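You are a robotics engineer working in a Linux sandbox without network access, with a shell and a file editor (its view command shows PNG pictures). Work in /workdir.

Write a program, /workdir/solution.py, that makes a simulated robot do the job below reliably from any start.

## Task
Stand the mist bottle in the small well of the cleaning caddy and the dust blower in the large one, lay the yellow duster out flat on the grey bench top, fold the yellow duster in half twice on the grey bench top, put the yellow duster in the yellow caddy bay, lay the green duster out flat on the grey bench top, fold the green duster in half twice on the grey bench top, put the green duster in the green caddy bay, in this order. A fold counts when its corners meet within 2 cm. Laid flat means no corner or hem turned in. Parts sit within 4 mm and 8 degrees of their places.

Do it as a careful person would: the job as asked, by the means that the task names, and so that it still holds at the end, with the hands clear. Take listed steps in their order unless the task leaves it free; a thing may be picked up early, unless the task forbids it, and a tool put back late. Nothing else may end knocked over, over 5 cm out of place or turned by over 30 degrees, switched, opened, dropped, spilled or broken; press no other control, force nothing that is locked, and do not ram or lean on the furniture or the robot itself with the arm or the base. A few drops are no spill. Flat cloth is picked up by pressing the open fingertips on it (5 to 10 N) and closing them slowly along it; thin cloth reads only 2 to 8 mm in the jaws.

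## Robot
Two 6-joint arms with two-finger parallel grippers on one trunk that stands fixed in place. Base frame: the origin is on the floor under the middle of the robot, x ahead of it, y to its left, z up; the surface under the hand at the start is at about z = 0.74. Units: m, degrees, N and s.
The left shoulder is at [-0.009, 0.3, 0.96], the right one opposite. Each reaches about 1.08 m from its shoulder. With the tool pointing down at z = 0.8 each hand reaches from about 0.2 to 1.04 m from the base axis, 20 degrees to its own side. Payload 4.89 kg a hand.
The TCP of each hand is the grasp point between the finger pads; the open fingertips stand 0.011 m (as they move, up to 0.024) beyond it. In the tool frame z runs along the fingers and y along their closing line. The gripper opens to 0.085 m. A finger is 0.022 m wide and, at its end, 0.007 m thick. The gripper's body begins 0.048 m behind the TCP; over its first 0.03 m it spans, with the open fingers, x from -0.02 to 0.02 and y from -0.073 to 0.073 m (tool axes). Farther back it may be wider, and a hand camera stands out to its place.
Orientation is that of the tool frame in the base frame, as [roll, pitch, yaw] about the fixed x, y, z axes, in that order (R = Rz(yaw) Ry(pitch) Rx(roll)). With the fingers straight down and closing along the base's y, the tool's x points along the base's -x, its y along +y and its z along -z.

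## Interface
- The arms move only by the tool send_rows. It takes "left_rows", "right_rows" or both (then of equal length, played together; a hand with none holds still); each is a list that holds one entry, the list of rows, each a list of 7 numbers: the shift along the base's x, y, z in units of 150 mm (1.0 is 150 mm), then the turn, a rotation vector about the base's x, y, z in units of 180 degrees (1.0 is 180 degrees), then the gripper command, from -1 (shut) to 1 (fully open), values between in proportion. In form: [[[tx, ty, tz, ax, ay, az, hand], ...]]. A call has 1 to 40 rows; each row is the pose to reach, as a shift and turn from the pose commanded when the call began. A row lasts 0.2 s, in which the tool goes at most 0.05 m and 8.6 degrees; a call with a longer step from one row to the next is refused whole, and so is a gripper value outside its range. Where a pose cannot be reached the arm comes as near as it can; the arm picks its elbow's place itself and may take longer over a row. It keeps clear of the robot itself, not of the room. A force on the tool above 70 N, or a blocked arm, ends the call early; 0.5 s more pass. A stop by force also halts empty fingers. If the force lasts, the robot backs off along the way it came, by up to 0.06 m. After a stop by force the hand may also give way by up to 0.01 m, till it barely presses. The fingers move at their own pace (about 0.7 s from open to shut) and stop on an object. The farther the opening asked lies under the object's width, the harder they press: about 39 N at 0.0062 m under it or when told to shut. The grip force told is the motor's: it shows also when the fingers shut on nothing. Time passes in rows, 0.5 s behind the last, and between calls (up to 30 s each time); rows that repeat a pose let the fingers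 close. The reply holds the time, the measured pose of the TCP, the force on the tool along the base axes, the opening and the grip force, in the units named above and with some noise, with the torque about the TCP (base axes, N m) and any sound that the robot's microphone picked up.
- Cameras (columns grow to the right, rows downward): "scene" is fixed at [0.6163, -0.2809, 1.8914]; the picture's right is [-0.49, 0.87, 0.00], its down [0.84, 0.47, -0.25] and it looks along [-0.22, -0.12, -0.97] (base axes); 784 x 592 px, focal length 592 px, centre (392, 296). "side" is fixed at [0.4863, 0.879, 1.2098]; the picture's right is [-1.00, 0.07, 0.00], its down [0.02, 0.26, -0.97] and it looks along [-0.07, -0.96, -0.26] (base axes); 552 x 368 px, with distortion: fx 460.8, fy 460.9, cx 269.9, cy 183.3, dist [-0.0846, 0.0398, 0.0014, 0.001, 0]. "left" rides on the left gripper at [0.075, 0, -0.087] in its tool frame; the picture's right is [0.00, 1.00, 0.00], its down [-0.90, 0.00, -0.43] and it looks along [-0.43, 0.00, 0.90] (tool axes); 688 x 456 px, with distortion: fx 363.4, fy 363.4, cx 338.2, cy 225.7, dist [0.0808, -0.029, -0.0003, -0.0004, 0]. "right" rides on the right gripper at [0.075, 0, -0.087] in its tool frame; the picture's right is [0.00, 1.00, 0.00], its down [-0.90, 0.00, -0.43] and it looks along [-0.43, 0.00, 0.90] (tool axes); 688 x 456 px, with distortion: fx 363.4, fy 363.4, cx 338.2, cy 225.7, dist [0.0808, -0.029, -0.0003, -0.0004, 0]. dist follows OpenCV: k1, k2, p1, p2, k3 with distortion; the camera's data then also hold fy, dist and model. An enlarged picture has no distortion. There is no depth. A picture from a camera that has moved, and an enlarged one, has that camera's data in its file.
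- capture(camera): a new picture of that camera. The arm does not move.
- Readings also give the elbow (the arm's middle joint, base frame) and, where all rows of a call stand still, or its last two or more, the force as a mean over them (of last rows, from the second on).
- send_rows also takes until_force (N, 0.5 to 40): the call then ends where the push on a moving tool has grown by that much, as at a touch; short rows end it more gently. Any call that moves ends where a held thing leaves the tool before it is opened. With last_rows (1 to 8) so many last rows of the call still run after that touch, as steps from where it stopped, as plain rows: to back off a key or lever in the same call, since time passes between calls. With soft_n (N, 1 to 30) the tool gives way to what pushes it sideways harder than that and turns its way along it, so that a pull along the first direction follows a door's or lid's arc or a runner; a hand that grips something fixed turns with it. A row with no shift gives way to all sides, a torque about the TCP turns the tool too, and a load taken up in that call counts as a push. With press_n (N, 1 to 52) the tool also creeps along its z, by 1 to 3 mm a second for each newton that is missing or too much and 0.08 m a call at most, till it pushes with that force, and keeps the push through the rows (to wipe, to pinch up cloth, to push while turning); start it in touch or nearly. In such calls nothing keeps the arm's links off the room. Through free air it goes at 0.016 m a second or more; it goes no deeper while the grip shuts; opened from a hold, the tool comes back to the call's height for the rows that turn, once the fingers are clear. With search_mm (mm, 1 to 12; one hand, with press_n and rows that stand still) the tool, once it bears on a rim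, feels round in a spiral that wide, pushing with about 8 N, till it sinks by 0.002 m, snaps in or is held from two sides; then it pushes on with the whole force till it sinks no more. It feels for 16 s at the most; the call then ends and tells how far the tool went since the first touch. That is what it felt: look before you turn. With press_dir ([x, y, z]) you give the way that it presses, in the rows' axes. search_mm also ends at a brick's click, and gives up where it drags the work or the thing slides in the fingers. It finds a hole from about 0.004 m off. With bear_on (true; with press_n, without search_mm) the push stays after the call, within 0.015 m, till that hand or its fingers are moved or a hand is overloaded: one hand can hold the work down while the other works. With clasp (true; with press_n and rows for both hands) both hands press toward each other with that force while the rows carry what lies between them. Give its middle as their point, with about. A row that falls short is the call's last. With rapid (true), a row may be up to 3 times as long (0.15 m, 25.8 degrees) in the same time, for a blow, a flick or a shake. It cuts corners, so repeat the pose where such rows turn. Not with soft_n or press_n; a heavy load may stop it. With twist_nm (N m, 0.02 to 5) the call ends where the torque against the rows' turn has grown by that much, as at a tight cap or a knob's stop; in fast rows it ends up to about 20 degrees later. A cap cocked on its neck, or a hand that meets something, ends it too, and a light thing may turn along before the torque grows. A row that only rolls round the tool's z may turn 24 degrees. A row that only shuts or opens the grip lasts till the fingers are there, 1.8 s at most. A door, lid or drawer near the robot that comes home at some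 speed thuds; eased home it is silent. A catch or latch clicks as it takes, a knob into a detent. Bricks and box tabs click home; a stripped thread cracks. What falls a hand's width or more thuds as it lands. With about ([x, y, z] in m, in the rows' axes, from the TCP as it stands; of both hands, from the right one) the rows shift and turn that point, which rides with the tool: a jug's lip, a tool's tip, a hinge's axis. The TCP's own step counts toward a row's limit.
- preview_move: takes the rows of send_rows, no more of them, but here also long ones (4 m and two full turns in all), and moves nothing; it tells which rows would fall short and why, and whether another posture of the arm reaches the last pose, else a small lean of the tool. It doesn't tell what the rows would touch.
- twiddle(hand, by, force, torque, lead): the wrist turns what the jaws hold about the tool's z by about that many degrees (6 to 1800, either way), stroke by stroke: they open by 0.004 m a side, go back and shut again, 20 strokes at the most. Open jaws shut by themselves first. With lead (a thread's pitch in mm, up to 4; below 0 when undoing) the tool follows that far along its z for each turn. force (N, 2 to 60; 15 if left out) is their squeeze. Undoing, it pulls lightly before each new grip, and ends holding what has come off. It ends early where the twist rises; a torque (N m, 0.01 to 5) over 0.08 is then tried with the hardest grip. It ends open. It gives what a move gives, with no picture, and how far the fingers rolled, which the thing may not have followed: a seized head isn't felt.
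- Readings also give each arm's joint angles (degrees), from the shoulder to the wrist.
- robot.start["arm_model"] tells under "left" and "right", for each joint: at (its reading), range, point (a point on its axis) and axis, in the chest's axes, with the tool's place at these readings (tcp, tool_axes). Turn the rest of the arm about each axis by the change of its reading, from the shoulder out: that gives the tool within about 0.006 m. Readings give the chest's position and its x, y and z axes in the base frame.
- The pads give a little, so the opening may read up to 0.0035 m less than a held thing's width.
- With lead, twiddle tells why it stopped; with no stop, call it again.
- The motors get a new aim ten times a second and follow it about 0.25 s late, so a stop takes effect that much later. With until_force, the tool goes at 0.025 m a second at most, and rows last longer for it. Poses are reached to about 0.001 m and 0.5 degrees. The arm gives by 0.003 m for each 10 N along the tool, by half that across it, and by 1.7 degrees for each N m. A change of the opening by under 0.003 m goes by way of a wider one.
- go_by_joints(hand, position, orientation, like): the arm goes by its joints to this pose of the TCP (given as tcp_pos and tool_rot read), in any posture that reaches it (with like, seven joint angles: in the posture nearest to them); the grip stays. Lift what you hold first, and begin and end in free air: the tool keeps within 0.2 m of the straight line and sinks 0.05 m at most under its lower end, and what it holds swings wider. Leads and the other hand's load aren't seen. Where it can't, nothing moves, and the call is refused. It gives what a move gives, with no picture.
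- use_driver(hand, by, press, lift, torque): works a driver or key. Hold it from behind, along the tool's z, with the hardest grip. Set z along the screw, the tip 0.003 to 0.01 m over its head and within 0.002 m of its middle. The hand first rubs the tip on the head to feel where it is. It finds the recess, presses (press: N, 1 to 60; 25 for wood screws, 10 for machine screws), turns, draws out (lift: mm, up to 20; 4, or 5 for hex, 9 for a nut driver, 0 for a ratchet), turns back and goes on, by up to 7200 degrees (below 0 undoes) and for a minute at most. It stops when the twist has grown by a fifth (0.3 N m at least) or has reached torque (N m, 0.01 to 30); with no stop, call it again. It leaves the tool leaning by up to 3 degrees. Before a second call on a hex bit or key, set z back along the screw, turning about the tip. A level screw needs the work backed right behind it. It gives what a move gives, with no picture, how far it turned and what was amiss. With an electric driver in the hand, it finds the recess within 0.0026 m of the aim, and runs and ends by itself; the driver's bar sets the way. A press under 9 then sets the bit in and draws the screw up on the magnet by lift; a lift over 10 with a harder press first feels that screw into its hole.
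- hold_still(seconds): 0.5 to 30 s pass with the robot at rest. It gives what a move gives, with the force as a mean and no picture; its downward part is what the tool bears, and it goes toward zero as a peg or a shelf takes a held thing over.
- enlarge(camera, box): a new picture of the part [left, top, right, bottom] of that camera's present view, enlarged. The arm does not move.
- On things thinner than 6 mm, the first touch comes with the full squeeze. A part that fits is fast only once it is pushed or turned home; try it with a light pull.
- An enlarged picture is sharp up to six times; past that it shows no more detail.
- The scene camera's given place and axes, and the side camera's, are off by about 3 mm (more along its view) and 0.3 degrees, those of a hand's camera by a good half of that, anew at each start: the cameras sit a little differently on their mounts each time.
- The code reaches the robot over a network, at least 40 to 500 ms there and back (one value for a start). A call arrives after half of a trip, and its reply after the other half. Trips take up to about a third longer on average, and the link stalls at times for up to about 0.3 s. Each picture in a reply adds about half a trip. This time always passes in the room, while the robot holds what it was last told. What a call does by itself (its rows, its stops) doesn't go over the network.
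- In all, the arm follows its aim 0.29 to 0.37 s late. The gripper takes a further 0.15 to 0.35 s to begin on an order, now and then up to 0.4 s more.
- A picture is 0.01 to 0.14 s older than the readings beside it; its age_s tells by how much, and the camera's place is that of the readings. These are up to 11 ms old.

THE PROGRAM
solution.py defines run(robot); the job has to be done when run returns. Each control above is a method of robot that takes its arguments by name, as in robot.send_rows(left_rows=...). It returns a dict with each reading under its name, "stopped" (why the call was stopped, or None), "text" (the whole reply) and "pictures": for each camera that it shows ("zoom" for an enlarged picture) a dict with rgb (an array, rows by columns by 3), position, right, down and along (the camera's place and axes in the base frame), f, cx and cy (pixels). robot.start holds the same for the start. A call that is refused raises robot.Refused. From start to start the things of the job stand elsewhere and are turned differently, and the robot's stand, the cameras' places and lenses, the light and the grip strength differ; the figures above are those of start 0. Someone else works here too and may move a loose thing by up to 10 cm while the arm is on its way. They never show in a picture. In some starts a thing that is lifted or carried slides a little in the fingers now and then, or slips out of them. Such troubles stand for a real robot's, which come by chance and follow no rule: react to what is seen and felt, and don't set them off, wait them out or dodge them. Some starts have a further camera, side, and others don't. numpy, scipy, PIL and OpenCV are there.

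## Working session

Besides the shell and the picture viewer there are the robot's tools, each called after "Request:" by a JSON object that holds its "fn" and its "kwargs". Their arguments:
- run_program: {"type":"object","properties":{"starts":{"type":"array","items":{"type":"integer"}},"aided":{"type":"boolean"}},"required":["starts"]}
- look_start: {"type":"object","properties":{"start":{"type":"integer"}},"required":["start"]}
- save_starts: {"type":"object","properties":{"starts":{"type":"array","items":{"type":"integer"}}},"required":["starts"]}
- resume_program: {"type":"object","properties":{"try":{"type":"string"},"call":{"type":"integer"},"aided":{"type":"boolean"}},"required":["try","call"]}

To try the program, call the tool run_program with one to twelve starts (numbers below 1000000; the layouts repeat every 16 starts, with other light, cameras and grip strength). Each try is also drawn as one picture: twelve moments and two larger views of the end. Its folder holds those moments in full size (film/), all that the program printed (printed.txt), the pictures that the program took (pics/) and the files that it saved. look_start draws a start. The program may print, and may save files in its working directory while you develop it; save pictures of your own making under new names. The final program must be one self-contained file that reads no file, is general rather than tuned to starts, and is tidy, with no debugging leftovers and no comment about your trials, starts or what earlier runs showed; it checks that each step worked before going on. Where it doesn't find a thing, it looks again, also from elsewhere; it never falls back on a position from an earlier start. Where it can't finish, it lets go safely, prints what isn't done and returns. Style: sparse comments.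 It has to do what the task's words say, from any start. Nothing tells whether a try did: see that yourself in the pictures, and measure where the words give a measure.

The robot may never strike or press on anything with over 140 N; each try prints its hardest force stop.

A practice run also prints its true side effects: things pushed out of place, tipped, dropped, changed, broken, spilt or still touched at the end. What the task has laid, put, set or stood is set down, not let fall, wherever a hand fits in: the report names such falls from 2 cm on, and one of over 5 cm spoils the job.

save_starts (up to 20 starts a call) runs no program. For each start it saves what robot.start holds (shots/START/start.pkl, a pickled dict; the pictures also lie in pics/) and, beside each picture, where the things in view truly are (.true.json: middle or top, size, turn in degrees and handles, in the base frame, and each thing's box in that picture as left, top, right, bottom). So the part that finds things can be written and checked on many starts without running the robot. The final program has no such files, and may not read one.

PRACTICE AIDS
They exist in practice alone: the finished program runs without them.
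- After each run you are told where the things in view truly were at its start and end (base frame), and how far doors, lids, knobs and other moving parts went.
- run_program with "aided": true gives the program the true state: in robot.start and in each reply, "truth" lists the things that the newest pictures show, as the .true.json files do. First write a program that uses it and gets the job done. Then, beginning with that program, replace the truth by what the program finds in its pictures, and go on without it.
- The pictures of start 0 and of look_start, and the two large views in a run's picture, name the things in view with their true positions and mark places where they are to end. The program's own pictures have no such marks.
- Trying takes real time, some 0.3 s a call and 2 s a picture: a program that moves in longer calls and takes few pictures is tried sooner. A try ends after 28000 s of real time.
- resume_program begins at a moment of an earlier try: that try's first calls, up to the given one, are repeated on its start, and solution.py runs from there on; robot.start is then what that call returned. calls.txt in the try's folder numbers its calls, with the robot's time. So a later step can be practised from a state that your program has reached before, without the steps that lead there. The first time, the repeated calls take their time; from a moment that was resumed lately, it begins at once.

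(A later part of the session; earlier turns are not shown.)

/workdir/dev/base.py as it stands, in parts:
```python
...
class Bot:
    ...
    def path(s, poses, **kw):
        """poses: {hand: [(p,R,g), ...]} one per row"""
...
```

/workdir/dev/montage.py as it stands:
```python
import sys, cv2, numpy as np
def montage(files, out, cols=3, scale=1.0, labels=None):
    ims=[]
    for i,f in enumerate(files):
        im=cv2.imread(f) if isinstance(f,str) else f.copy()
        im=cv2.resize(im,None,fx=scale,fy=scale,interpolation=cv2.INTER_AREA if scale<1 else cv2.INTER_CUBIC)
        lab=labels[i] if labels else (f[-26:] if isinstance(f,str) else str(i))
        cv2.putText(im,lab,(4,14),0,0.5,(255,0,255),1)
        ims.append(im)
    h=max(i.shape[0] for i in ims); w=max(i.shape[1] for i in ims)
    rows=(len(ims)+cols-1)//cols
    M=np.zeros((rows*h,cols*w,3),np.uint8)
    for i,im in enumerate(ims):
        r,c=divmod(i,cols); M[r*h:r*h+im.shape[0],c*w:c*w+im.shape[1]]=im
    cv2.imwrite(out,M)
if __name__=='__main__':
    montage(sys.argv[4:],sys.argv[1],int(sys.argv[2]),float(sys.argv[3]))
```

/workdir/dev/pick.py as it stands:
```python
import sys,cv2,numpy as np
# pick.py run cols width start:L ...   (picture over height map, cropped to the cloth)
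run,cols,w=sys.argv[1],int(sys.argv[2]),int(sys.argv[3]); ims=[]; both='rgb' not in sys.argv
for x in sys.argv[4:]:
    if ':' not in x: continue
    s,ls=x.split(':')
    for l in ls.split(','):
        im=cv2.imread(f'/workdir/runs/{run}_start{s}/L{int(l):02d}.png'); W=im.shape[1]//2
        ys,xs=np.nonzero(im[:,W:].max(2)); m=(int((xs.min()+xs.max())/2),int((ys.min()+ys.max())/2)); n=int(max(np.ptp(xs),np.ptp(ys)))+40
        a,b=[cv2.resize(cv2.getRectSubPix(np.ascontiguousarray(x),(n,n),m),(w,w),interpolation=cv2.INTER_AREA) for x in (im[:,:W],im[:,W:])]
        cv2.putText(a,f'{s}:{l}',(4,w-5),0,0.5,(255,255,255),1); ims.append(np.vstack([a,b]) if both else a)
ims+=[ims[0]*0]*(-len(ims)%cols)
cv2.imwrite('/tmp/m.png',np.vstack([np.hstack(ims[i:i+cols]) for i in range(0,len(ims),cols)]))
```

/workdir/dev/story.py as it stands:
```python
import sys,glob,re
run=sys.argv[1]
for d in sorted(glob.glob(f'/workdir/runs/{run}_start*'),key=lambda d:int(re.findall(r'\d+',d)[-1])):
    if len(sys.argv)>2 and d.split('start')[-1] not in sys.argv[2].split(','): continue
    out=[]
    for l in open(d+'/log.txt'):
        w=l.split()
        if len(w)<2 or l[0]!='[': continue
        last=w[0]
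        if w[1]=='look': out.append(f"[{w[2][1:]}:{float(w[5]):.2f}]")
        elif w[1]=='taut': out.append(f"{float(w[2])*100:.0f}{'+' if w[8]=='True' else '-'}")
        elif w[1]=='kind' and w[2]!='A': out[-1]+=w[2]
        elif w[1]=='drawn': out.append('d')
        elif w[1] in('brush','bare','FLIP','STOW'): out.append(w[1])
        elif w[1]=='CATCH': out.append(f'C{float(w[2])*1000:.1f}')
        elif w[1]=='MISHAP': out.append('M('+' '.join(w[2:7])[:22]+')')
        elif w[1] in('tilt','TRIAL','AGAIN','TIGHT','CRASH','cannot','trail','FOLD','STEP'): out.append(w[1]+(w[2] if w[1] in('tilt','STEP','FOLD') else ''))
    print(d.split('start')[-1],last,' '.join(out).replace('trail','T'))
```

Request:
{"fn": "run_program", "kwargs": {"starts": [144,146,147,148,156,157,158,145,149,150,151,152], "aided": true}}

```text
start 144: the program ran to its end; ended at 551 s after 243 calls; force stops 0; side effects: cloth yellow is still touched; picture: runs/020_start144/film.png
truly, at the start (base frame, m): mist bottle middle [0.444, -0.123, 0.8], turned -54.0 degrees; dust blower middle [0.593, -0.365, 0.799], turned -172.0 degrees; yellow duster middle [0.555, -0.772, 0.765]; grey bench top top [0.648, -0.227, 0.74], turned -90.0 degrees; yellow caddy bay top [0.585, -0.192, 0.744], turned -90.0 degrees; green duster middle [0.712, -0.797, 0.762]; green caddy bay top [0.392, -0.192, 0.744], turned -90.0 degrees; cleaning caddy middle [0.488, -0.155, 0.753], turned -90.0 degrees
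truly, at the end (base frame, m): mist bottle middle [0.444, -0.123, 0.8], turned -54.0 degrees; dust blower middle [0.593, -0.365, 0.799], turned -172.0 degrees; yellow duster middle [0.842, 0.0, 0.742]; grey bench top top [0.648, -0.227, 0.74], turned -90.0 degrees; yellow caddy bay top [0.585, -0.192, 0.744], turned -90.0 degrees; green duster middle [0.712, -0.797, 0.761]; green caddy bay top [0.392, -0.192, 0.744], turned -90.0 degrees; cleaning caddy middle [0.488, -0.155, 0.753], turned -90.0 degrees; teal t-shirt middle [0.595, 0.329, 0.774]; wash basket middle [0.498, 0.338, 0.775], turned -91.0 degrees; teal t-shirt middle [0.402, 0.347, 0.774]

start 146: the program ran to its end; ended at 488 s after 207 calls; force stops 0; side effects: none; picture: runs/020_start146/film.png
truly, at the start (base frame, m): mist bottle middle [0.577, -0.19, 0.8], turned 116.0 degrees; dust blower middle [0.449, 0.076, 0.799], turned 167.0 degrees; yellow duster middle [0.668, -0.475, 0.765]; grey bench top top [0.598, -0.177, 0.74], turned -90.0 degrees; yellow caddy bay top [0.535, -0.142, 0.744], turned -90.0 degrees; green duster middle [0.513, -0.439, 0.762]; green caddy bay top [0.342, -0.142, 0.744], turned -90.0 degrees; cleaning caddy middle [0.438, -0.105, 0.753], turned -90.0 degrees; cloth tub middle [0.58, -0.461, 0.765], turned 77.0 degrees
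truly, at the end (base frame, m): mist bottle middle [0.577, -0.19, 0.8], turned 116.0 degrees; dust blower middle [0.449, 0.076, 0.799], turned 167.0 degrees; yellow duster middle [0.716, 0.006, 0.747]; grey bench top top [0.598, -0.177, 0.74], turned -90.0 degrees; yellow caddy bay top [0.535, -0.142, 0.744], turned -90.0 degrees; green duster middle [0.513, -0.439, 0.761]; green caddy bay top [0.342, -0.142, 0.744], turned -90.0 degrees; cloth tub middle [0.58, -0.461, 0.765], turned 77.0 degrees; teal t-shirt middle [0.557, 0.374, 0.774]; wash basket middle [0.46, 0.382, 0.775], turned -90.0 degrees; cleaning caddy middle [0.438, -0.105, 0.753], turned -90.0 degrees

start 147: the program ran to its end; ended at 684 s after 280 calls; force stops 0; side effects: none; picture: runs/020_start147/film.png
truly, at the start (base frame, m): mist bottle middle [0.415, 0.122, 0.758], turned -88.0 degrees; dust blower middle [0.696, -0.403, 0.799], turned -126.0 degrees; yellow duster middle [0.513, -0.762, 0.765]; grey bench top top [0.648, -0.277, 0.74], turned -90.0 degrees; yellow caddy bay top [0.585, -0.242, 0.744], turned -90.0 degrees; green duster middle [0.67, -0.733, 0.762]; green caddy bay top [0.392, -0.242, 0.744], turned -90.0 degrees; cleaning caddy middle [0.488, -0.205, 0.753], turned -90.0 degrees; teal t-shirt middle [0.607, 0.275, 0.774]; wash basket middle [0.51, 0.282, 0.775], turned -90.0 degrees; teal t-shirt middle [0.413, 0.29, 0.774]; cloth tub middle [0.599, -0.74, 0.765], turned -80.0 degrees
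truly, at the end (base frame, m): mist bottle middle [0.415, 0.122, 0.758], turned -88.0 degrees; dust blower middle [0.696, -0.403, 0.799], turned -126.0 degrees; yellow duster middle [0.779, -0.061, 0.752]; grey bench top top [0.648, -0.277, 0.74], turned -90.0 degrees; yellow caddy bay top [0.585, -0.242, 0.744], turned -90.0 degrees; green duster middle [0.669, -0.733, 0.761]; green caddy bay top [0.392, -0.242, 0.744], turned -90.0 degrees; teal t-shirt middle [0.607, 0.275, 0.774]; cloth tub middle [0.599, -0.74, 0.765], turned -80.0 degrees; wash basket middle [0.51, 0.282, 0.775], turned -90.0 degrees; cleaning caddy middle [0.488, -0.205, 0.753], turned -90.0 degrees

start 148: the program ran to its end; ended at 612 s after 274 calls; force stops 0; side effects: none; picture: runs/020_start148/film.png
truly, at the start (base frame, m): mist bottle middle [0.456, -0.312, 0.796], turned -171.0 degrees; dust blower middle [0.534, -0.043, 0.811], turned 86.0 degrees; yellow duster middle [0.534, -0.71, 0.765]; grey bench top top [0.648, -0.227, 0.74], turned -90.0 degrees; yellow caddy bay top [0.585, -0.192, 0.744], turned -90.0 degrees; green duster middle [0.689, -0.746, 0.762]; green caddy bay top [0.392, -0.192, 0.744], turned -90.0 degrees; cloth tub middle [0.622, -0.724, 0.765], turned -103.0 degrees; cleaning caddy middle [0.488, -0.155, 0.753], turned -90.0 degrees
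truly, at the end (base frame, m): mist bottle middle [0.456, -0.312, 0.796], turned -171.0 degrees; dust blower middle [0.534, -0.043, 0.811], turned 86.0 degrees; yellow duster middle [0.761, 0.005, 0.748]; grey bench top top [0.648, -0.227, 0.74], turned -90.0 degrees; yellow caddy bay top [0.585, -0.192, 0.744], turned -90.0 degrees; green duster middle [0.689, -0.746, 0.761]; green caddy bay top [0.392, -0.192, 0.744], turned -90.0 degrees; teal t-shirt middle [0.606, 0.326, 0.774]; wash basket middle [0.509, 0.334, 0.775], turned -90.0 degrees; cloth tub middle [0.622, -0.724, 0.765], turned -103.0 degrees; cleaning caddy middle [0.488, -0.155, 0.753], turned -90.0 degrees; teal t-shirt middle [0.412, 0.341, 0.773]

start 156: the program ran to its end; ended at 734 s after 293 calls; force stops 0; side effects: none; picture: runs/020_start156/film.png
truly, at the start (base frame, m): mist bottle middle [0.425, 0.108, 0.766], turned -68.0 degrees; dust blower middle [0.509, 0.191, 0.799], turned 46.0 degrees; yellow duster middle [0.595, -0.363, 0.765]; grey bench top top [0.598, -0.077, 0.74], turned -90.0 degrees; yellow caddy bay top [0.534, -0.042, 0.744], turned -90.0 degrees; green duster middle [0.438, -0.389, 0.762]; green caddy bay top [0.341, -0.042, 0.744], turned -90.0 degrees; cleaning caddy middle [0.438, -0.005, 0.753], turned -90.0 degrees; cloth tub middle [0.509, -0.383, 0.765], turned 99.0 degrees
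truly, at the end (base frame, m): mist bottle middle [0.425, 0.108, 0.766], turned -67.0 degrees; dust blower middle [0.509, 0.191, 0.799], turned 46.0 degrees; yellow duster middle [0.716, 0.007, 0.747]; grey bench top top [0.598, -0.077, 0.74], turned -90.0 degrees; yellow caddy bay top [0.534, -0.042, 0.744], turned -90.0 degrees; green duster middle [0.439, -0.389, 0.761]; green caddy bay top [0.341, -0.042, 0.744], turned -90.0 degrees; cloth tub middle [0.509, -0.383, 0.765], turned 99.0 degrees; cleaning caddy middle [0.438, -0.005, 0.753], turned -90.0 degrees; teal t-shirt middle [0.557, 0.475, 0.774]

start 157: the program ran to its end; ended at 486 s after 192 calls; force stops 0; side effects: none; picture: runs/020_start157/film.png
truly, at the start (base frame, m): mist bottle middle [0.449, -0.049, 0.796], turned 102.0 degrees; dust blower middle [0.649, -0.386, 0.799], turned -50.0 degrees; yellow duster middle [0.649, -0.582, 0.765]; grey bench top top [0.648, -0.277, 0.74], turned -90.0 degrees; yellow caddy bay top [0.585, -0.242, 0.744], turned -90.0 degrees; green duster middle [0.492, -0.611, 0.762]; green caddy bay top [0.392, -0.242, 0.744], turned -90.0 degrees; cloth tub middle [0.563, -0.604, 0.765], turned 101.0 degrees; cleaning caddy middle [0.488, -0.205, 0.753], turned -90.0 degrees
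truly, at the end (base frame, m): mist bottle middle [0.449, -0.049, 0.796], turned 102.0 degrees; dust blower middle [0.649, -0.386, 0.799], turned -50.0 degrees; yellow duster middle [0.765, -0.044, 0.748]; grey bench top top [0.648, -0.277, 0.74], turned -90.0 degrees; yellow caddy bay top [0.585, -0.242, 0.744], turned -90.0 degrees; green duster middle [0.493, -0.61, 0.761]; green caddy bay top [0.392, -0.242, 0.744], turned -90.0 degrees; cloth tub middle [0.563, -0.604, 0.765], turned 101.0 degrees; teal t-shirt middle [0.607, 0.274, 0.774]; wash basket middle [0.51, 0.282, 0.775], turned -90.0 degrees; cleaning caddy middle [0.488, -0.205, 0.753], turned -90.0 degrees; teal t-shirt middle [0.413, 0.29, 0.774]

start 158: the program ran to its end; ended at 569 s after 234 calls; force stops 0; side effects: none; picture: runs/020_start158/film.png
truly, at the start (base frame, m): mist bottle middle [0.604, -0.214, 0.8], turned -43.0 degrees; dust blower middle [0.656, -0.367, 0.799], turned -107.0 degrees; yellow duster middle [0.396, -0.7, 0.765]; grey bench top top [0.648, -0.227, 0.74], turned -90.0 degrees; yellow caddy bay top [0.585, -0.192, 0.744], turned -90.0 degrees; green duster middle [0.555, -0.683, 0.762]; green caddy bay top [0.392, -0.192, 0.744], turned -90.0 degrees; cleaning caddy middle [0.488, -0.155, 0.753], turned -90.0 degrees; cloth tub middle [0.484, -0.685, 0.765], turned -84.0 degrees
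truly, at the end (base frame, m): mist bottle middle [0.604, -0.214, 0.8], turned -43.0 degrees; dust blower middle [0.656, -0.367, 0.799], turned -107.0 degrees; yellow duster middle [0.755, 0.014, 0.749]; grey bench top top [0.648, -0.227, 0.74], turned -90.0 degrees; yellow caddy bay top [0.585, -0.192, 0.744], turned -90.0 degrees; green duster middle [0.554, -0.683, 0.761]; green caddy bay top [0.392, -0.192, 0.744], turned -90.0 degrees; teal t-shirt middle [0.607, 0.325, 0.774]; wash basket middle [0.51, 0.332, 0.775], turned -90.0 degrees; cloth tub middle [0.484, -0.685, 0.765], turned -84.0 degrees; cleaning caddy middle [0.488, -0.155, 0.753], turned -90.0 degrees; teal t-shirt middle [0.413, 0.34, 0.774]

start 145: the program ran to its end; ended at 162 s after 72 calls; force stops 0; side effects: none; picture: runs/020_start145/film.png
truly, at the start (base frame, m): mist bottle middle [0.609, 0.066, 0.796], turned -149.0 degrees; dust blower middle [0.565, -0.307, 0.799], turned -22.0 degrees; yellow duster middle [0.36, -0.687, 0.765]; grey bench top top [0.598, -0.177, 0.74], turned -90.0 degrees; yellow caddy bay top [0.535, -0.142, 0.744], turned -90.0 degrees; green duster middle [0.517, -0.659, 0.762]; green caddy bay top [0.342, -0.142, 0.744], turned -90.0 degrees; cloth tub middle [0.446, -0.666, 0.765], turned -80.0 degrees; cleaning caddy middle [0.438, -0.105, 0.753], turned -90.0 degrees
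truly, at the end (base frame, m): mist bottle middle [0.609, 0.066, 0.796], turned -149.0 degrees; dust blower middle [0.565, -0.307, 0.799], turned -22.0 degrees; yellow duster middle [0.801, -0.019, 0.742]; grey bench top top [0.598, -0.177, 0.74], turned -90.0 degrees; yellow caddy bay top [0.535, -0.142, 0.744], turned -90.0 degrees; green duster middle [0.516, -0.66, 0.761]; green caddy bay top [0.342, -0.142, 0.744], turned -90.0 degrees; teal t-shirt middle [0.557, 0.375, 0.774]; wash basket middle [0.46, 0.382, 0.775], turned -90.0 degrees; teal t-shirt middle [0.363, 0.39, 0.774]
crash, see log

start 149: the program ran to its end; ended at 560 s after 268 calls; force stops 0; side effects: cloth yellow is still touched; picture: runs/020_start149/film.png
truly, at the start (base frame, m): mist bottle middle [0.558, -0.309, 0.796], turned 147.0 degrees; dust blower middle [0.719, -0.031, 0.799], turned 134.0 degrees; yellow duster middle [0.537, -0.776, 0.765]; grey bench top top [0.648, -0.227, 0.74], turned -90.0 degrees; yellow caddy bay top [0.585, -0.192, 0.744], turned -90.0 degrees; green duster middle [0.694, -0.803, 0.762]; green caddy bay top [0.392, -0.192, 0.744], turned -90.0 degrees; teal t-shirt middle [0.413, 0.34, 0.774]; wash basket middle [0.51, 0.332, 0.775], turned -90.0 degrees; teal t-shirt middle [0.607, 0.324, 0.774]; cloth tub middle [0.626, -0.785, 0.765], turned -100.0 degrees
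truly, at the end (base frame, m): mist bottle middle [0.558, -0.309, 0.796], turned 147.0 degrees; dust blower middle [0.795, -0.022, 0.763], turned 89.0 degrees; yellow duster middle [0.874, -0.001, 0.747]; grey bench top top [0.648, -0.227, 0.74], turned -90.0 degrees; yellow caddy bay top [0.585, -0.192, 0.744], turned -90.0 degrees; green duster middle [0.693, -0.803, 0.761]; green caddy bay top [0.392, -0.192, 0.744], turned -90.0 degrees; teal t-shirt middle [0.607, 0.327, 0.774]

start 150: the program ran to its end; ended at 483 s after 199 calls; force stops 0; side effects: none; picture: runs/020_start150/film.png
truly, at the start (base frame, m): mist bottle middle [0.475, -0.026, 0.8], turned -90.0 degrees; dust blower middle [0.513, 0.097, 0.811], turned -49.0 degrees; yellow duster middle [0.459, -0.617, 0.765]; grey bench top top [0.598, -0.077, 0.74], turned -90.0 degrees; yellow caddy bay top [0.535, -0.042, 0.744], turned -90.0 degrees; green duster middle [0.618, -0.629, 0.762]; green caddy bay top [0.342, -0.042, 0.744], turned -90.0 degrees; cloth tub middle [0.548, -0.618, 0.765], turned -94.0 degrees; cleaning caddy middle [0.438, -0.005, 0.753], turned -90.0 degrees
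truly, at the end (base frame, m): mist bottle middle [0.475, -0.026, 0.8], turned -90.0 degrees; dust blower middle [0.513, 0.097, 0.811], turned -49.0 degrees; yellow duster middle [0.708, 0.01, 0.749]; grey bench top top [0.598, -0.077, 0.74], turned -90.0 degrees; yellow caddy bay top [0.535, -0.042, 0.744], turned -90.0 degrees; green duster middle [0.617, -0.629, 0.761]; green caddy bay top [0.342, -0.042, 0.744], turned -90.0 degrees; cloth tub middle [0.548, -0.618, 0.765], turned -94.0 degrees; cleaning caddy middle [0.438, -0.005, 0.753], turned -90.0 degrees; teal t-shirt middle [0.557, 0.475, 0.774]

start 151: the program ran to its end; ended at 483 s after 217 calls; force stops 0; side effects: none; picture: runs/020_start151/film.png
truly, at the start (base frame, m): mist bottle middle [0.449, -0.263, 0.8], turned -133.0 degrees; dust blower middle [0.639, -0.169, 0.803], turned -139.0 degrees; yellow duster middle [0.427, -0.679, 0.765]; grey bench top top [0.648, -0.227, 0.74], turned -90.0 degrees; yellow caddy bay top [0.585, -0.192, 0.744], turned -90.0 degrees; green duster middle [0.58, -0.724, 0.762]; green caddy bay top [0.392, -0.192, 0.744], turned -90.0 degrees; cleaning caddy middle [0.488, -0.155, 0.753], turned -90.0 degrees; cloth tub middle [0.514, -0.698, 0.765], turned -107.0 degrees
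truly, at the end (base frame, m): mist bottle middle [0.449, -0.263, 0.8], turned -133.0 degrees; dust blower middle [0.639, -0.169, 0.803], turned -139.0 degrees; yellow duster middle [0.769, -0.004, 0.747]; grey bench top top [0.648, -0.227, 0.74], turned -90.0 degrees; yellow caddy bay top [0.585, -0.192, 0.744], turned -90.0 degrees; green duster middle [0.579, -0.724, 0.761]; green caddy bay top [0.392, -0.192, 0.744], turned -90.0 degrees; teal t-shirt middle [0.607, 0.325, 0.774]; cloth tub middle [0.514, -0.698, 0.765], turned -107.0 degrees; wash basket middle [0.51, 0.332, 0.775], turned -90.0 degrees; cleaning caddy middle [0.488, -0.155, 0.753], turned -90.0 degrees

start 152: the program ran to its end; ended at 445 s after 206 calls; force stops 0; side effects: cloth yellow is still touched; picture: runs/020_start152/film.png
truly, at the start (base frame, m): mist bottle middle [0.517, -0.134, 0.8], turned 155.0 degrees; dust blower middle [0.668, -0.021, 0.799], turned 45.0 degrees; yellow duster middle [0.399, -0.525, 0.765]; grey bench top top [0.598, -0.177, 0.74], turned -90.0 degrees; yellow caddy bay top [0.535, -0.142, 0.744], turned -90.0 degrees; green duster middle [0.555, -0.555, 0.762]; green caddy bay top [0.342, -0.142, 0.744], turned -90.0 degrees; cloth tub middle [0.487, -0.536, 0.765], turned -101.0 degrees; cleaning caddy middle [0.438, -0.105, 0.753], turned -90.0 degrees
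truly, at the end (base frame, m): mist bottle middle [0.517, -0.134, 0.8], turned 155.0 degrees; dust blower middle [0.69, -0.028, 0.765], turned -111.0 degrees; yellow duster middle [0.809, 0.006, 0.746]; grey bench top top [0.598, -0.177, 0.74], turned -90.0 degrees; yellow caddy bay top [0.535, -0.142, 0.744], turned -90.0 degrees; green duster middle [0.554, -0.555, 0.761]; green caddy bay top [0.342, -0.142, 0.744], turned -90.0 degrees; teal t-shirt middle [0.557, 0.375, 0.774]
```

```bash
cd /workdir; sed -i "s/elif w\[1\]=='CATCH'/elif w[1]=='CURE': out.append(f'cure{w[2]}{float(w[4]):.0f}')\n        elif w[1]=='TRY': out.append(f'v{w[2]}:{float(w[4])*1000:.1f}')\n        elif w[1]=='CATCH'/" dev/story.py; python3 dev/story.py 020; grep -A9 CRASH runs/020_start145/log.txt | cut -c1-160; cd runs; python3 - <<'EOF'
import glob,re,sys
sys.path.insert(0,'../dev')
from montage import montage
fs=sorted(glob.glob('020_start*/T?_v*.png'),key=lambda f:f.split('_v')[1])
for j,part in enumerate((fs[:32],fs[32:])):
    montage(part,f'/tmp/m{j}.png',8,0.35,[f[9:-4] for f in part])
fs=sorted(glob.glob('020_start*/K*.png')); montage(fs,'/tmp/m2.png',6,0.4,[f[9:-4] for f in fs])
EOF
```

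```text
144 [551|1235|c243] STEPyellow [01:0.21] T [02:0.24] 16- [03:0.36] 15+ [04:0.64] 17- [05:0.74] 20- [06:0.85] cannot d d [07:0.90] d [08:0.89] d d [09:0.94] d cannot [10:0.90] d cannot [11:0.89] cannot cannot d cannot [12:0.89] 19- [13:0.95] d [14:0.90] d d [15:0.95] d [16:0.90] d d [17:0.93] d [18:0.89] d d [19:0.94] 20-
145 [162|407|c72] STEPyellow [01:0.20] T [02:0.37] 21- [03:0.47] 15+ [04:0.81] d d [05:0.95] d d [06:0.98] FOLD0 CRASH
146 [483|1200|c205] STEPyellow [01:0.20] T [02:0.22] 24+ TIGHT [03:0.65] 16- [04:0.77] 20- [05:0.96] d [06:0.98] FOLD0 tilt20 [07:0.47] v1:4.5 v6:3.0 [08:0.40] v3:4.2 v4:4.0 [09:0.42] v7:2.7 v2:8.5 [10:0.44] v0:10.3 v5:8.1 [11:0.43] [12:0.43] tilt25 C4.5 [13:0.26]
147 [679|1656|c278] STEPyellow [01:0.20] T [02:0.18] M(the cloth is not in) [03:0.20] 6- [04:0.21] T [05:0.37] 23+ [06:0.35] 24- [07:0.29] T [08:0.49] 25+ [09:0.54] 19- [10:0.94] d d [11:0.92] d d [12:0.95] d [13:0.99] FOLD0 tilt20 [14:0.49] v0:3.2 v5:8.5 [15:0.45] v7:2.1 v3:84.8 [16:0.47] v1:4.1 M(4 far) [17:0.46] v6:3.2 M(2 far) [18:0.45] [19:0.45] tilt25 C10.6 [20:0.26]
148 [607|1530|c272] STEPyellow [01:0.21] T [02:0.37] 31- [03:0.33] 21+ [04:0.44] 28- [05:0.33] 19+ [06:0.39] T [07:0.35] 26- [08:0.67] 20+ [09:0.89] d d [10:0.97] FOLD0 tilt20 [11:0.47] v3:2.1 v1:3.9 [12:0.45] v7:1.9 v6:6.8 [13:0.45] v4:3.9 v0:1.9 [14:0.44] v5:2.3 v2:5.2 [15:0.47] [16:0.47] tilt25 C5.5 [17:0.25]
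149 [560|1177|c268] STEPyellow [01:0.20] T [02:0.34] 13+ [03:0.54] 20- [04:0.86] d M(stopped in row 19 (lef) [05:0.91] d [06:0.89] d d [07:0.93] d [08:0.89] d d [09:0.93] d [10:0.89] 20+ [11:0.94] d [12:0.95] d [13:0.94] d [14:0.90] d M(stopped in row 19 (lef) [15:0.93] 20+ [16:0.93] d [17:0.93] d [18:0.90] d d [19:0.91] d d [20:0.94] d [21:0.90] d d [22:0.93] 20+
150 [479|1248|c197] STEPyellow [01:0.20] T [02:0.15] 16+ TIGHT [03:0.35] 20- [04:0.93] cannot d d [05:0.98] FOLD0 tilt20 [06:0.48] v7:2.9 v4:3.7 [07:0.45] v6:3.2 v3:82.3 [08:0.43] v2:3.0 v5:2.5 [09:0.45] v0:2.4 v1:3.5 [10:0.44] [11:0.44] tilt25 C10.7 [12:0.28]
151 [478|1228|c215] STEPyellow [01:0.21] T [02:0.24] 5- [03:0.33] 24+ [04:0.57] 20- [05:0.92] d d [06:1.00] FOLD0 tilt20 [07:0.50] v7:9.6 v3:2.5 [08:0.48] v0:2.5 v1:6.3 [09:0.47] v5:1.8 v2:3.2 [10:0.49] v4:3.2 v6:2.9 [11:0.47] [12:0.47] tilt25 C2.6 [13:0.29]
152 [445|1265|c206] STEPyellow [01:0.20] T [02:0.23] 29+ [03:0.44] 17- TIGHT [04:0.46] 17- [05:0.47] T [06:0.31] 9+ [07:0.33] 13- [08:0.32] T [09:0.32] 15- [10:0.37] 22+ [11:0.47] 20- [12:0.89] d [13:0.86] d d [14:0.90] d [15:0.86] 18+
156 [729|1820|c291] STEPyellow [01:0.20] T [02:0.24] 27+ [03:0.30] 15- [04:0.80] d d [05:0.86] cannot d d [06:0.89] d d [07:0.89] d [08:0.92] 21+ M(the cloth is not in) T [09:0.36] 12+ [10:0.74] 19- [11:0.95] d d [12:1.00] FOLD0 tilt20 [13:0.51] v1:3.5 v4:4.5 [14:0.45] v5:2.2 v3:65.9 [15:0.45] v6:3.4 v2:3.6 [16:0.44] v7:1.8 v0:2.3 [17:0.46] [18:0.45] tilt25 C3.7 [19:0.25]
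157 [481|1215|c190] STEPyellow [01:0.20] T [02:0.41] 18+ [03:0.74] 14- [04:0.73] 21- [05:0.98] FOLD0 tilt20 [06:0.49] v3:87.8 M(4 far) [07:0.47] v1:10.1 v6:8.5 [08:0.48] v0:2.9 v2:3.6 [09:0.47] v5:2.8 v7:2.9 [10:0.47] [11:0.47] tilt25 C3.6 [12:0.28]
158 [564|1397|c232] STEPyellow [01:0.20] T [02:0.17] 10- [03:0.21] 14+ [04:0.24] T [05:0.33] 25- [06:0.49] 20+ [07:0.94] d [08:0.99] FOLD0 tilt20 [09:0.49] v0:2.8 v1:3.7 [10:0.45] v3:2.9 v5:2.2 [11:0.46] v2:3.2 v6:7.0 [12:0.45] v7:3.0 v4:3.7 [13:0.43] [14:0.43] tilt25 C5.4 [15:0.26]
[162|407|c72] CRASH Traceback (most recent call last):
  File "/workdir/dev/dbg.py", line 55, in run
    try: f(robot)
         ~^^^^^^^
  File "solution.py", line 59, in run
    w.first_fold(v,0.0); v=w.look(colour)
    ~~~~~~~~~~~~^^^^^^^
  File "/workdir/dev/cloth.py", line 619, in first_fold
    plan, course = self.folding([Spot(p - across * proud / 2, across, 0, 0) for p in ends], across,
                   ~~~~~~~~~~~~^^^^^^^^^^^^^^^^^^^^^^^^^^^^^^^^^^^^^^^^^^^^^^^^^^^^^^^^^^^^^^^^^^^^Traceback (most recent call last):
  File "<stdin>", line 7, in <module>
  File "/workdir/runs/../dev/montage.py", line 10, in montage
    h=max(i.shape[0] for i in ims); w=max(i.shape[1] for i in ims)
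ValueError: max() iterable argument is empty
```

View /tmp/m0.png

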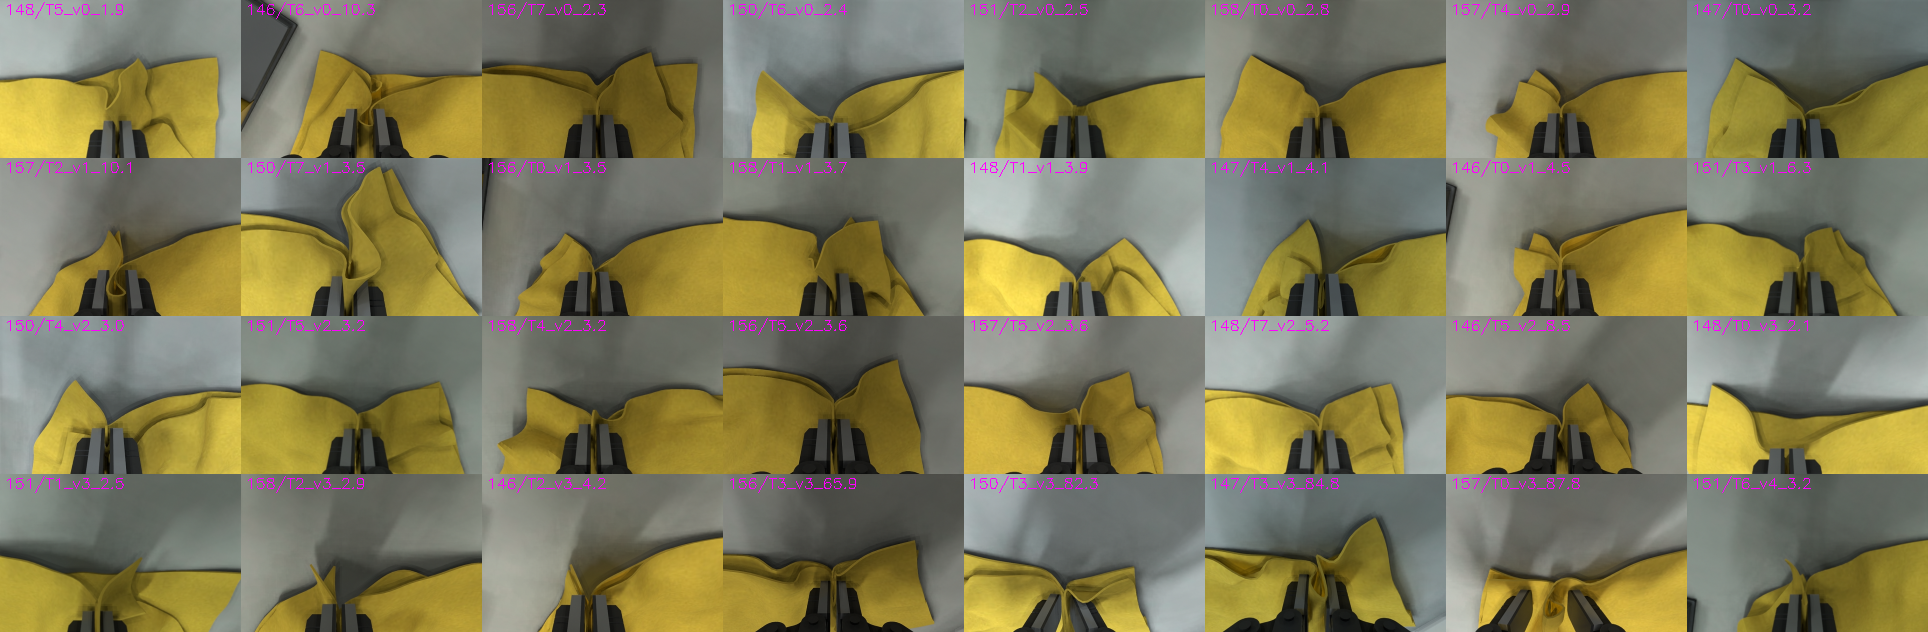

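View /tmp/m1.png

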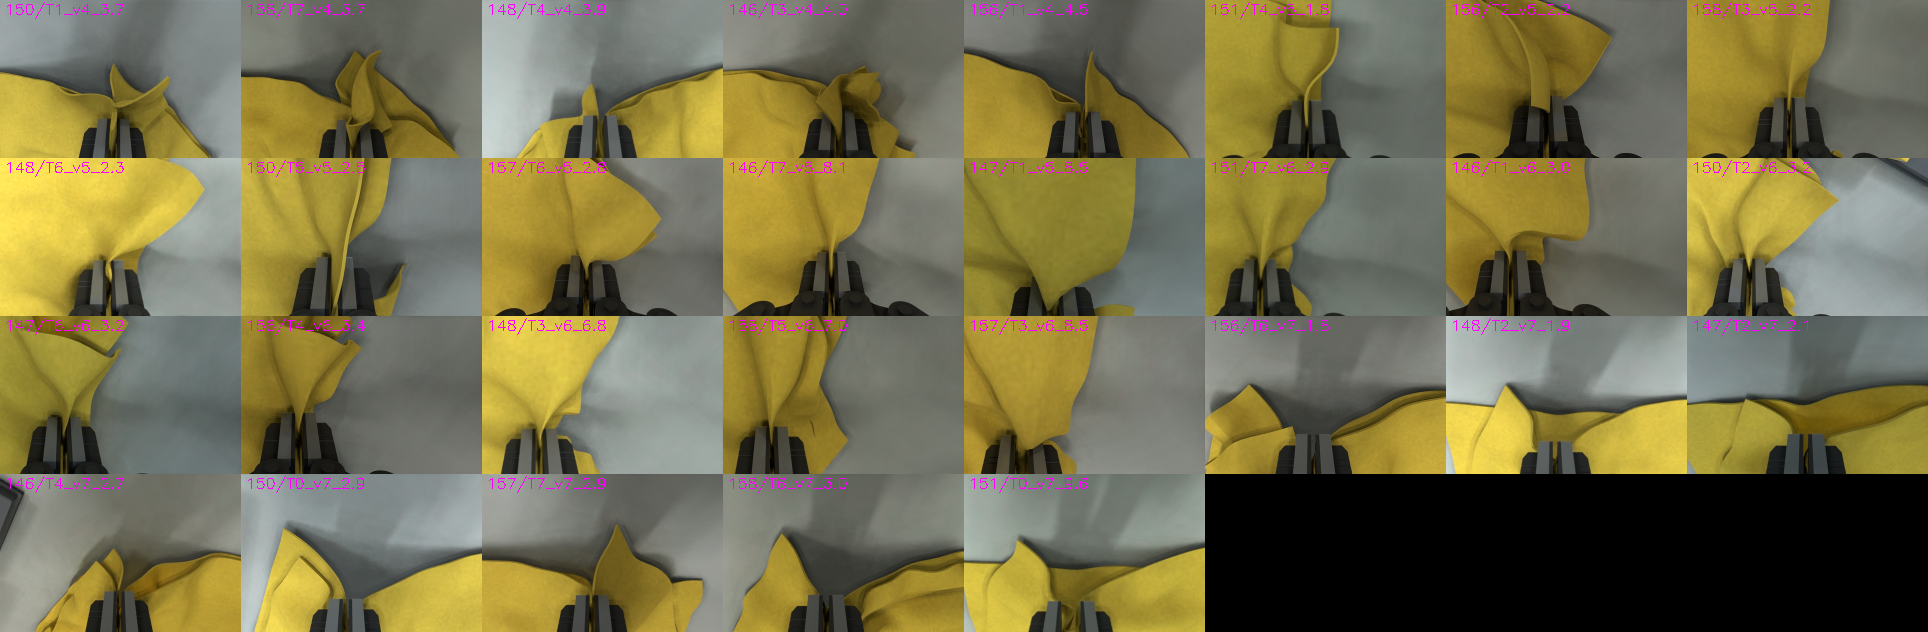

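View /tmp/m2.png

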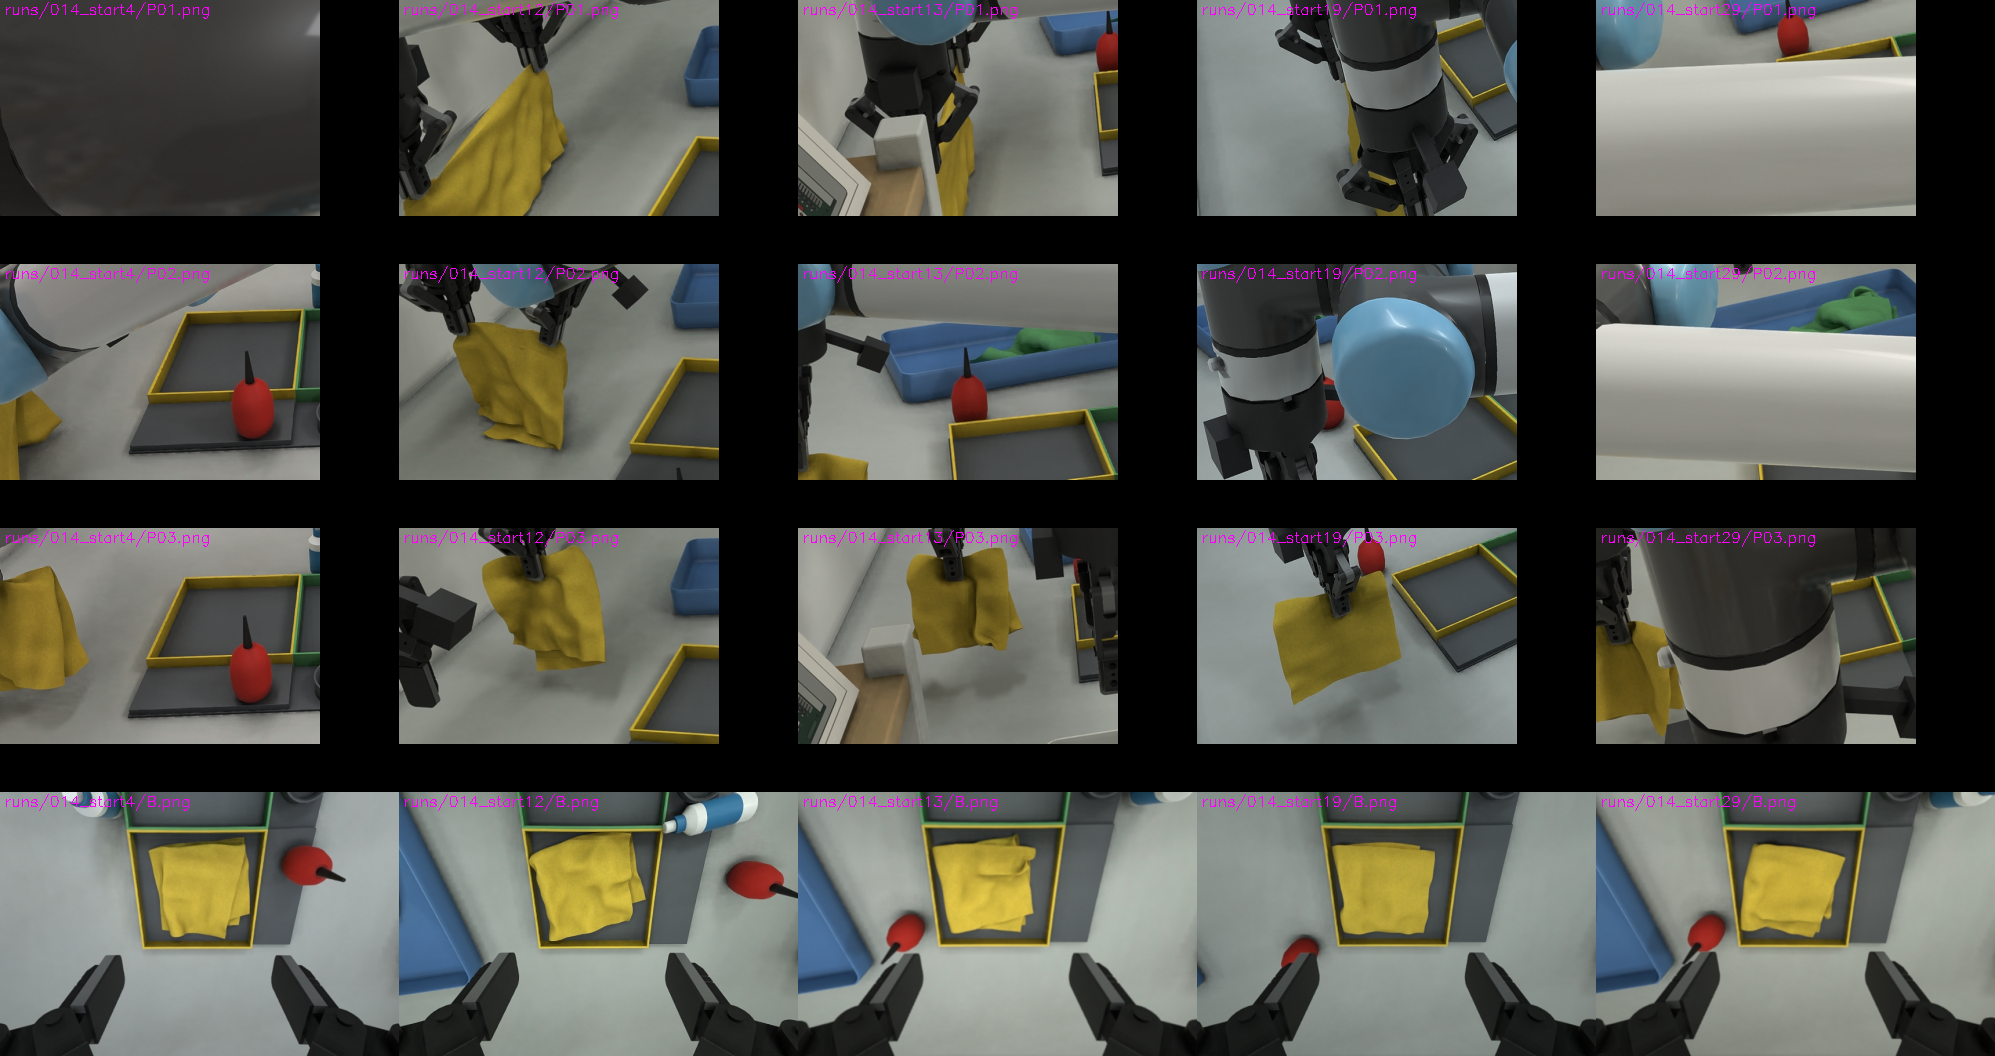

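```bash
cd /workdir/runs; python3 ../dev/montage.py /tmp/m0.png 4 0.6 020_start*/E*.png 020_start*/F*.png; cd ..; python3 dev/pick.py 020 7 270 144:6,7,8,9,10,11,12,13,14,15,16,17,18,19 rgb; grep -E "tauten|pinched" runs/020_start1{46,47,48,50,51,56,57,58}/log.txt | grep -B2 tauten | cut -c6-150 | grep -v "^$" | awk '{print $1,$2,$3,$4,$(NF-1)}' | cut -c9-100 | head -60
```

```text
t146/log.txt:[185|479|c77] pinched left [0.785, w=0.0026
t146/log.txt:[185|479|c77] pinched right [0.8023, w=0.0027
t146/log.txt:[189|488|c79] tauten 0.003148 1.996 0.003148
t146/log.txt:[464|1144|c195] pinched right [0.8214, w=0.0037
t146/log.txt:[464|1144|c195] pinched left [0.7425, w=0.0045
t146/log.txt:[467|1158|c197] tauten 0.005651 1.056 0.005651
t147/log.txt:[376|929|c165] pinched left [0.8663, w=0.0025
t147/log.txt:[376|929|c165] pinched right [0.8637, w=0.0025
t147/log.txt:[380|942|c167] tauten 0.001455 1.505 0.001455
t147/log.txt:[649|1578|c265] pinched right [0.8672, w=0.0092
t147/log.txt:[660|1608|c268] pinched left [0.8399, w=0.0106
t147/log.txt:[664|1622|c270] tauten 0.00444 0.9827 0.00444
t148/log.txt:[327|886|c144] pinched left [0.8628, w=0.0023
t148/log.txt:[327|886|c144] pinched right [0.8307, w=0.0022
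t148/log.txt:[331|897|c146] tauten 0.006181 0.6264 0.006181
t148/log.txt:[589|1485|c262] pinched right [0.8898, w=0.0035
t148/log.txt:[589|1485|c262] pinched left [0.8287, w=0.0055
t148/log.txt:[592|1495|c264] tauten 0.0013 1.979 0.0013
t150/log.txt:[148|404|c67] pinched left [0.7936, w=0.0022
t150/log.txt:[148|404|c67] pinched right [0.8434, w=0.002
t150/log.txt:[152|413|c69] tauten 0.003168 2.046 0.003168
t150/log.txt:[461|1197|c187] pinched right [0.8065, w=0.0036
t150/log.txt:[461|1197|c187] pinched left [0.7728, w=0.0107
t150/log.txt:[464|1207|c189] tauten 0.001653 2.458 0.001653
t151/log.txt:[188|527|c81] pinched left [0.8387, w=0.0024
t151/log.txt:[188|527|c81] pinched right [0.8541, w=0.0024
t151/log.txt:[192|539|c83] tauten 0.01209 2.211 0.01209
t151/log.txt:[444|1125|c201] pinched right [0.8706, w=0.0034
t151/log.txt:[459|1170|c205] pinched left [0.8031, w=0.0026
t151/log.txt:[463|1185|c207] tauten 0.000852 2.066 0.000852
t156/log.txt:[377|938|c164] pinched left [0.8152, w=0.0022
t156/log.txt:[377|938|c164] pinched right [0.8052, w=0.0022
t156/log.txt:[381|951|c166] tauten 0.00941 2.147 0.00941
t156/log.txt:[710|1770|c281] pinched right [0.8152, w=0.0033
t156/log.txt:[710|1770|c281] pinched left [0.7941, w=0.0037
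t156/log.txt:[714|1782|c283] tauten -0.0008514 3.224 -0.0008514
t157/log.txt:[160|438|c69] pinched left [0.8402, w=0.0023
t157/log.txt:[160|438|c69] pinched right [0.851, w=0.0026
t157/log.txt:[165|447|c71] tauten 0.008138 1.568 0.008138
t157/log.txt:[447|1115|c176] pinched right [0.8728, w=0.0083
t157/log.txt:[463|1162|c180] pinched left [0.8134, w=0.0036
t157/log.txt:[466|1174|c182] tauten 0.006297 0.8315 0.006297
t158/log.txt:[246|667|c102] pinched left [0.8443, w=0.002
t158/log.txt:[246|667|c102] pinched right [0.8658, w=0.0023
t158/log.txt:[250|679|c104] tauten 0.006637 2.278 0.006637
t158/log.txt:[544|1351|c222] pinched right [0.8676, w=0.0029
t158/log.txt:[544|1351|c222] pinched left [0.8204, w=0.0054
t158/log.txt:[548|1363|c224] tauten 0.005417 1.201 0.005417
```

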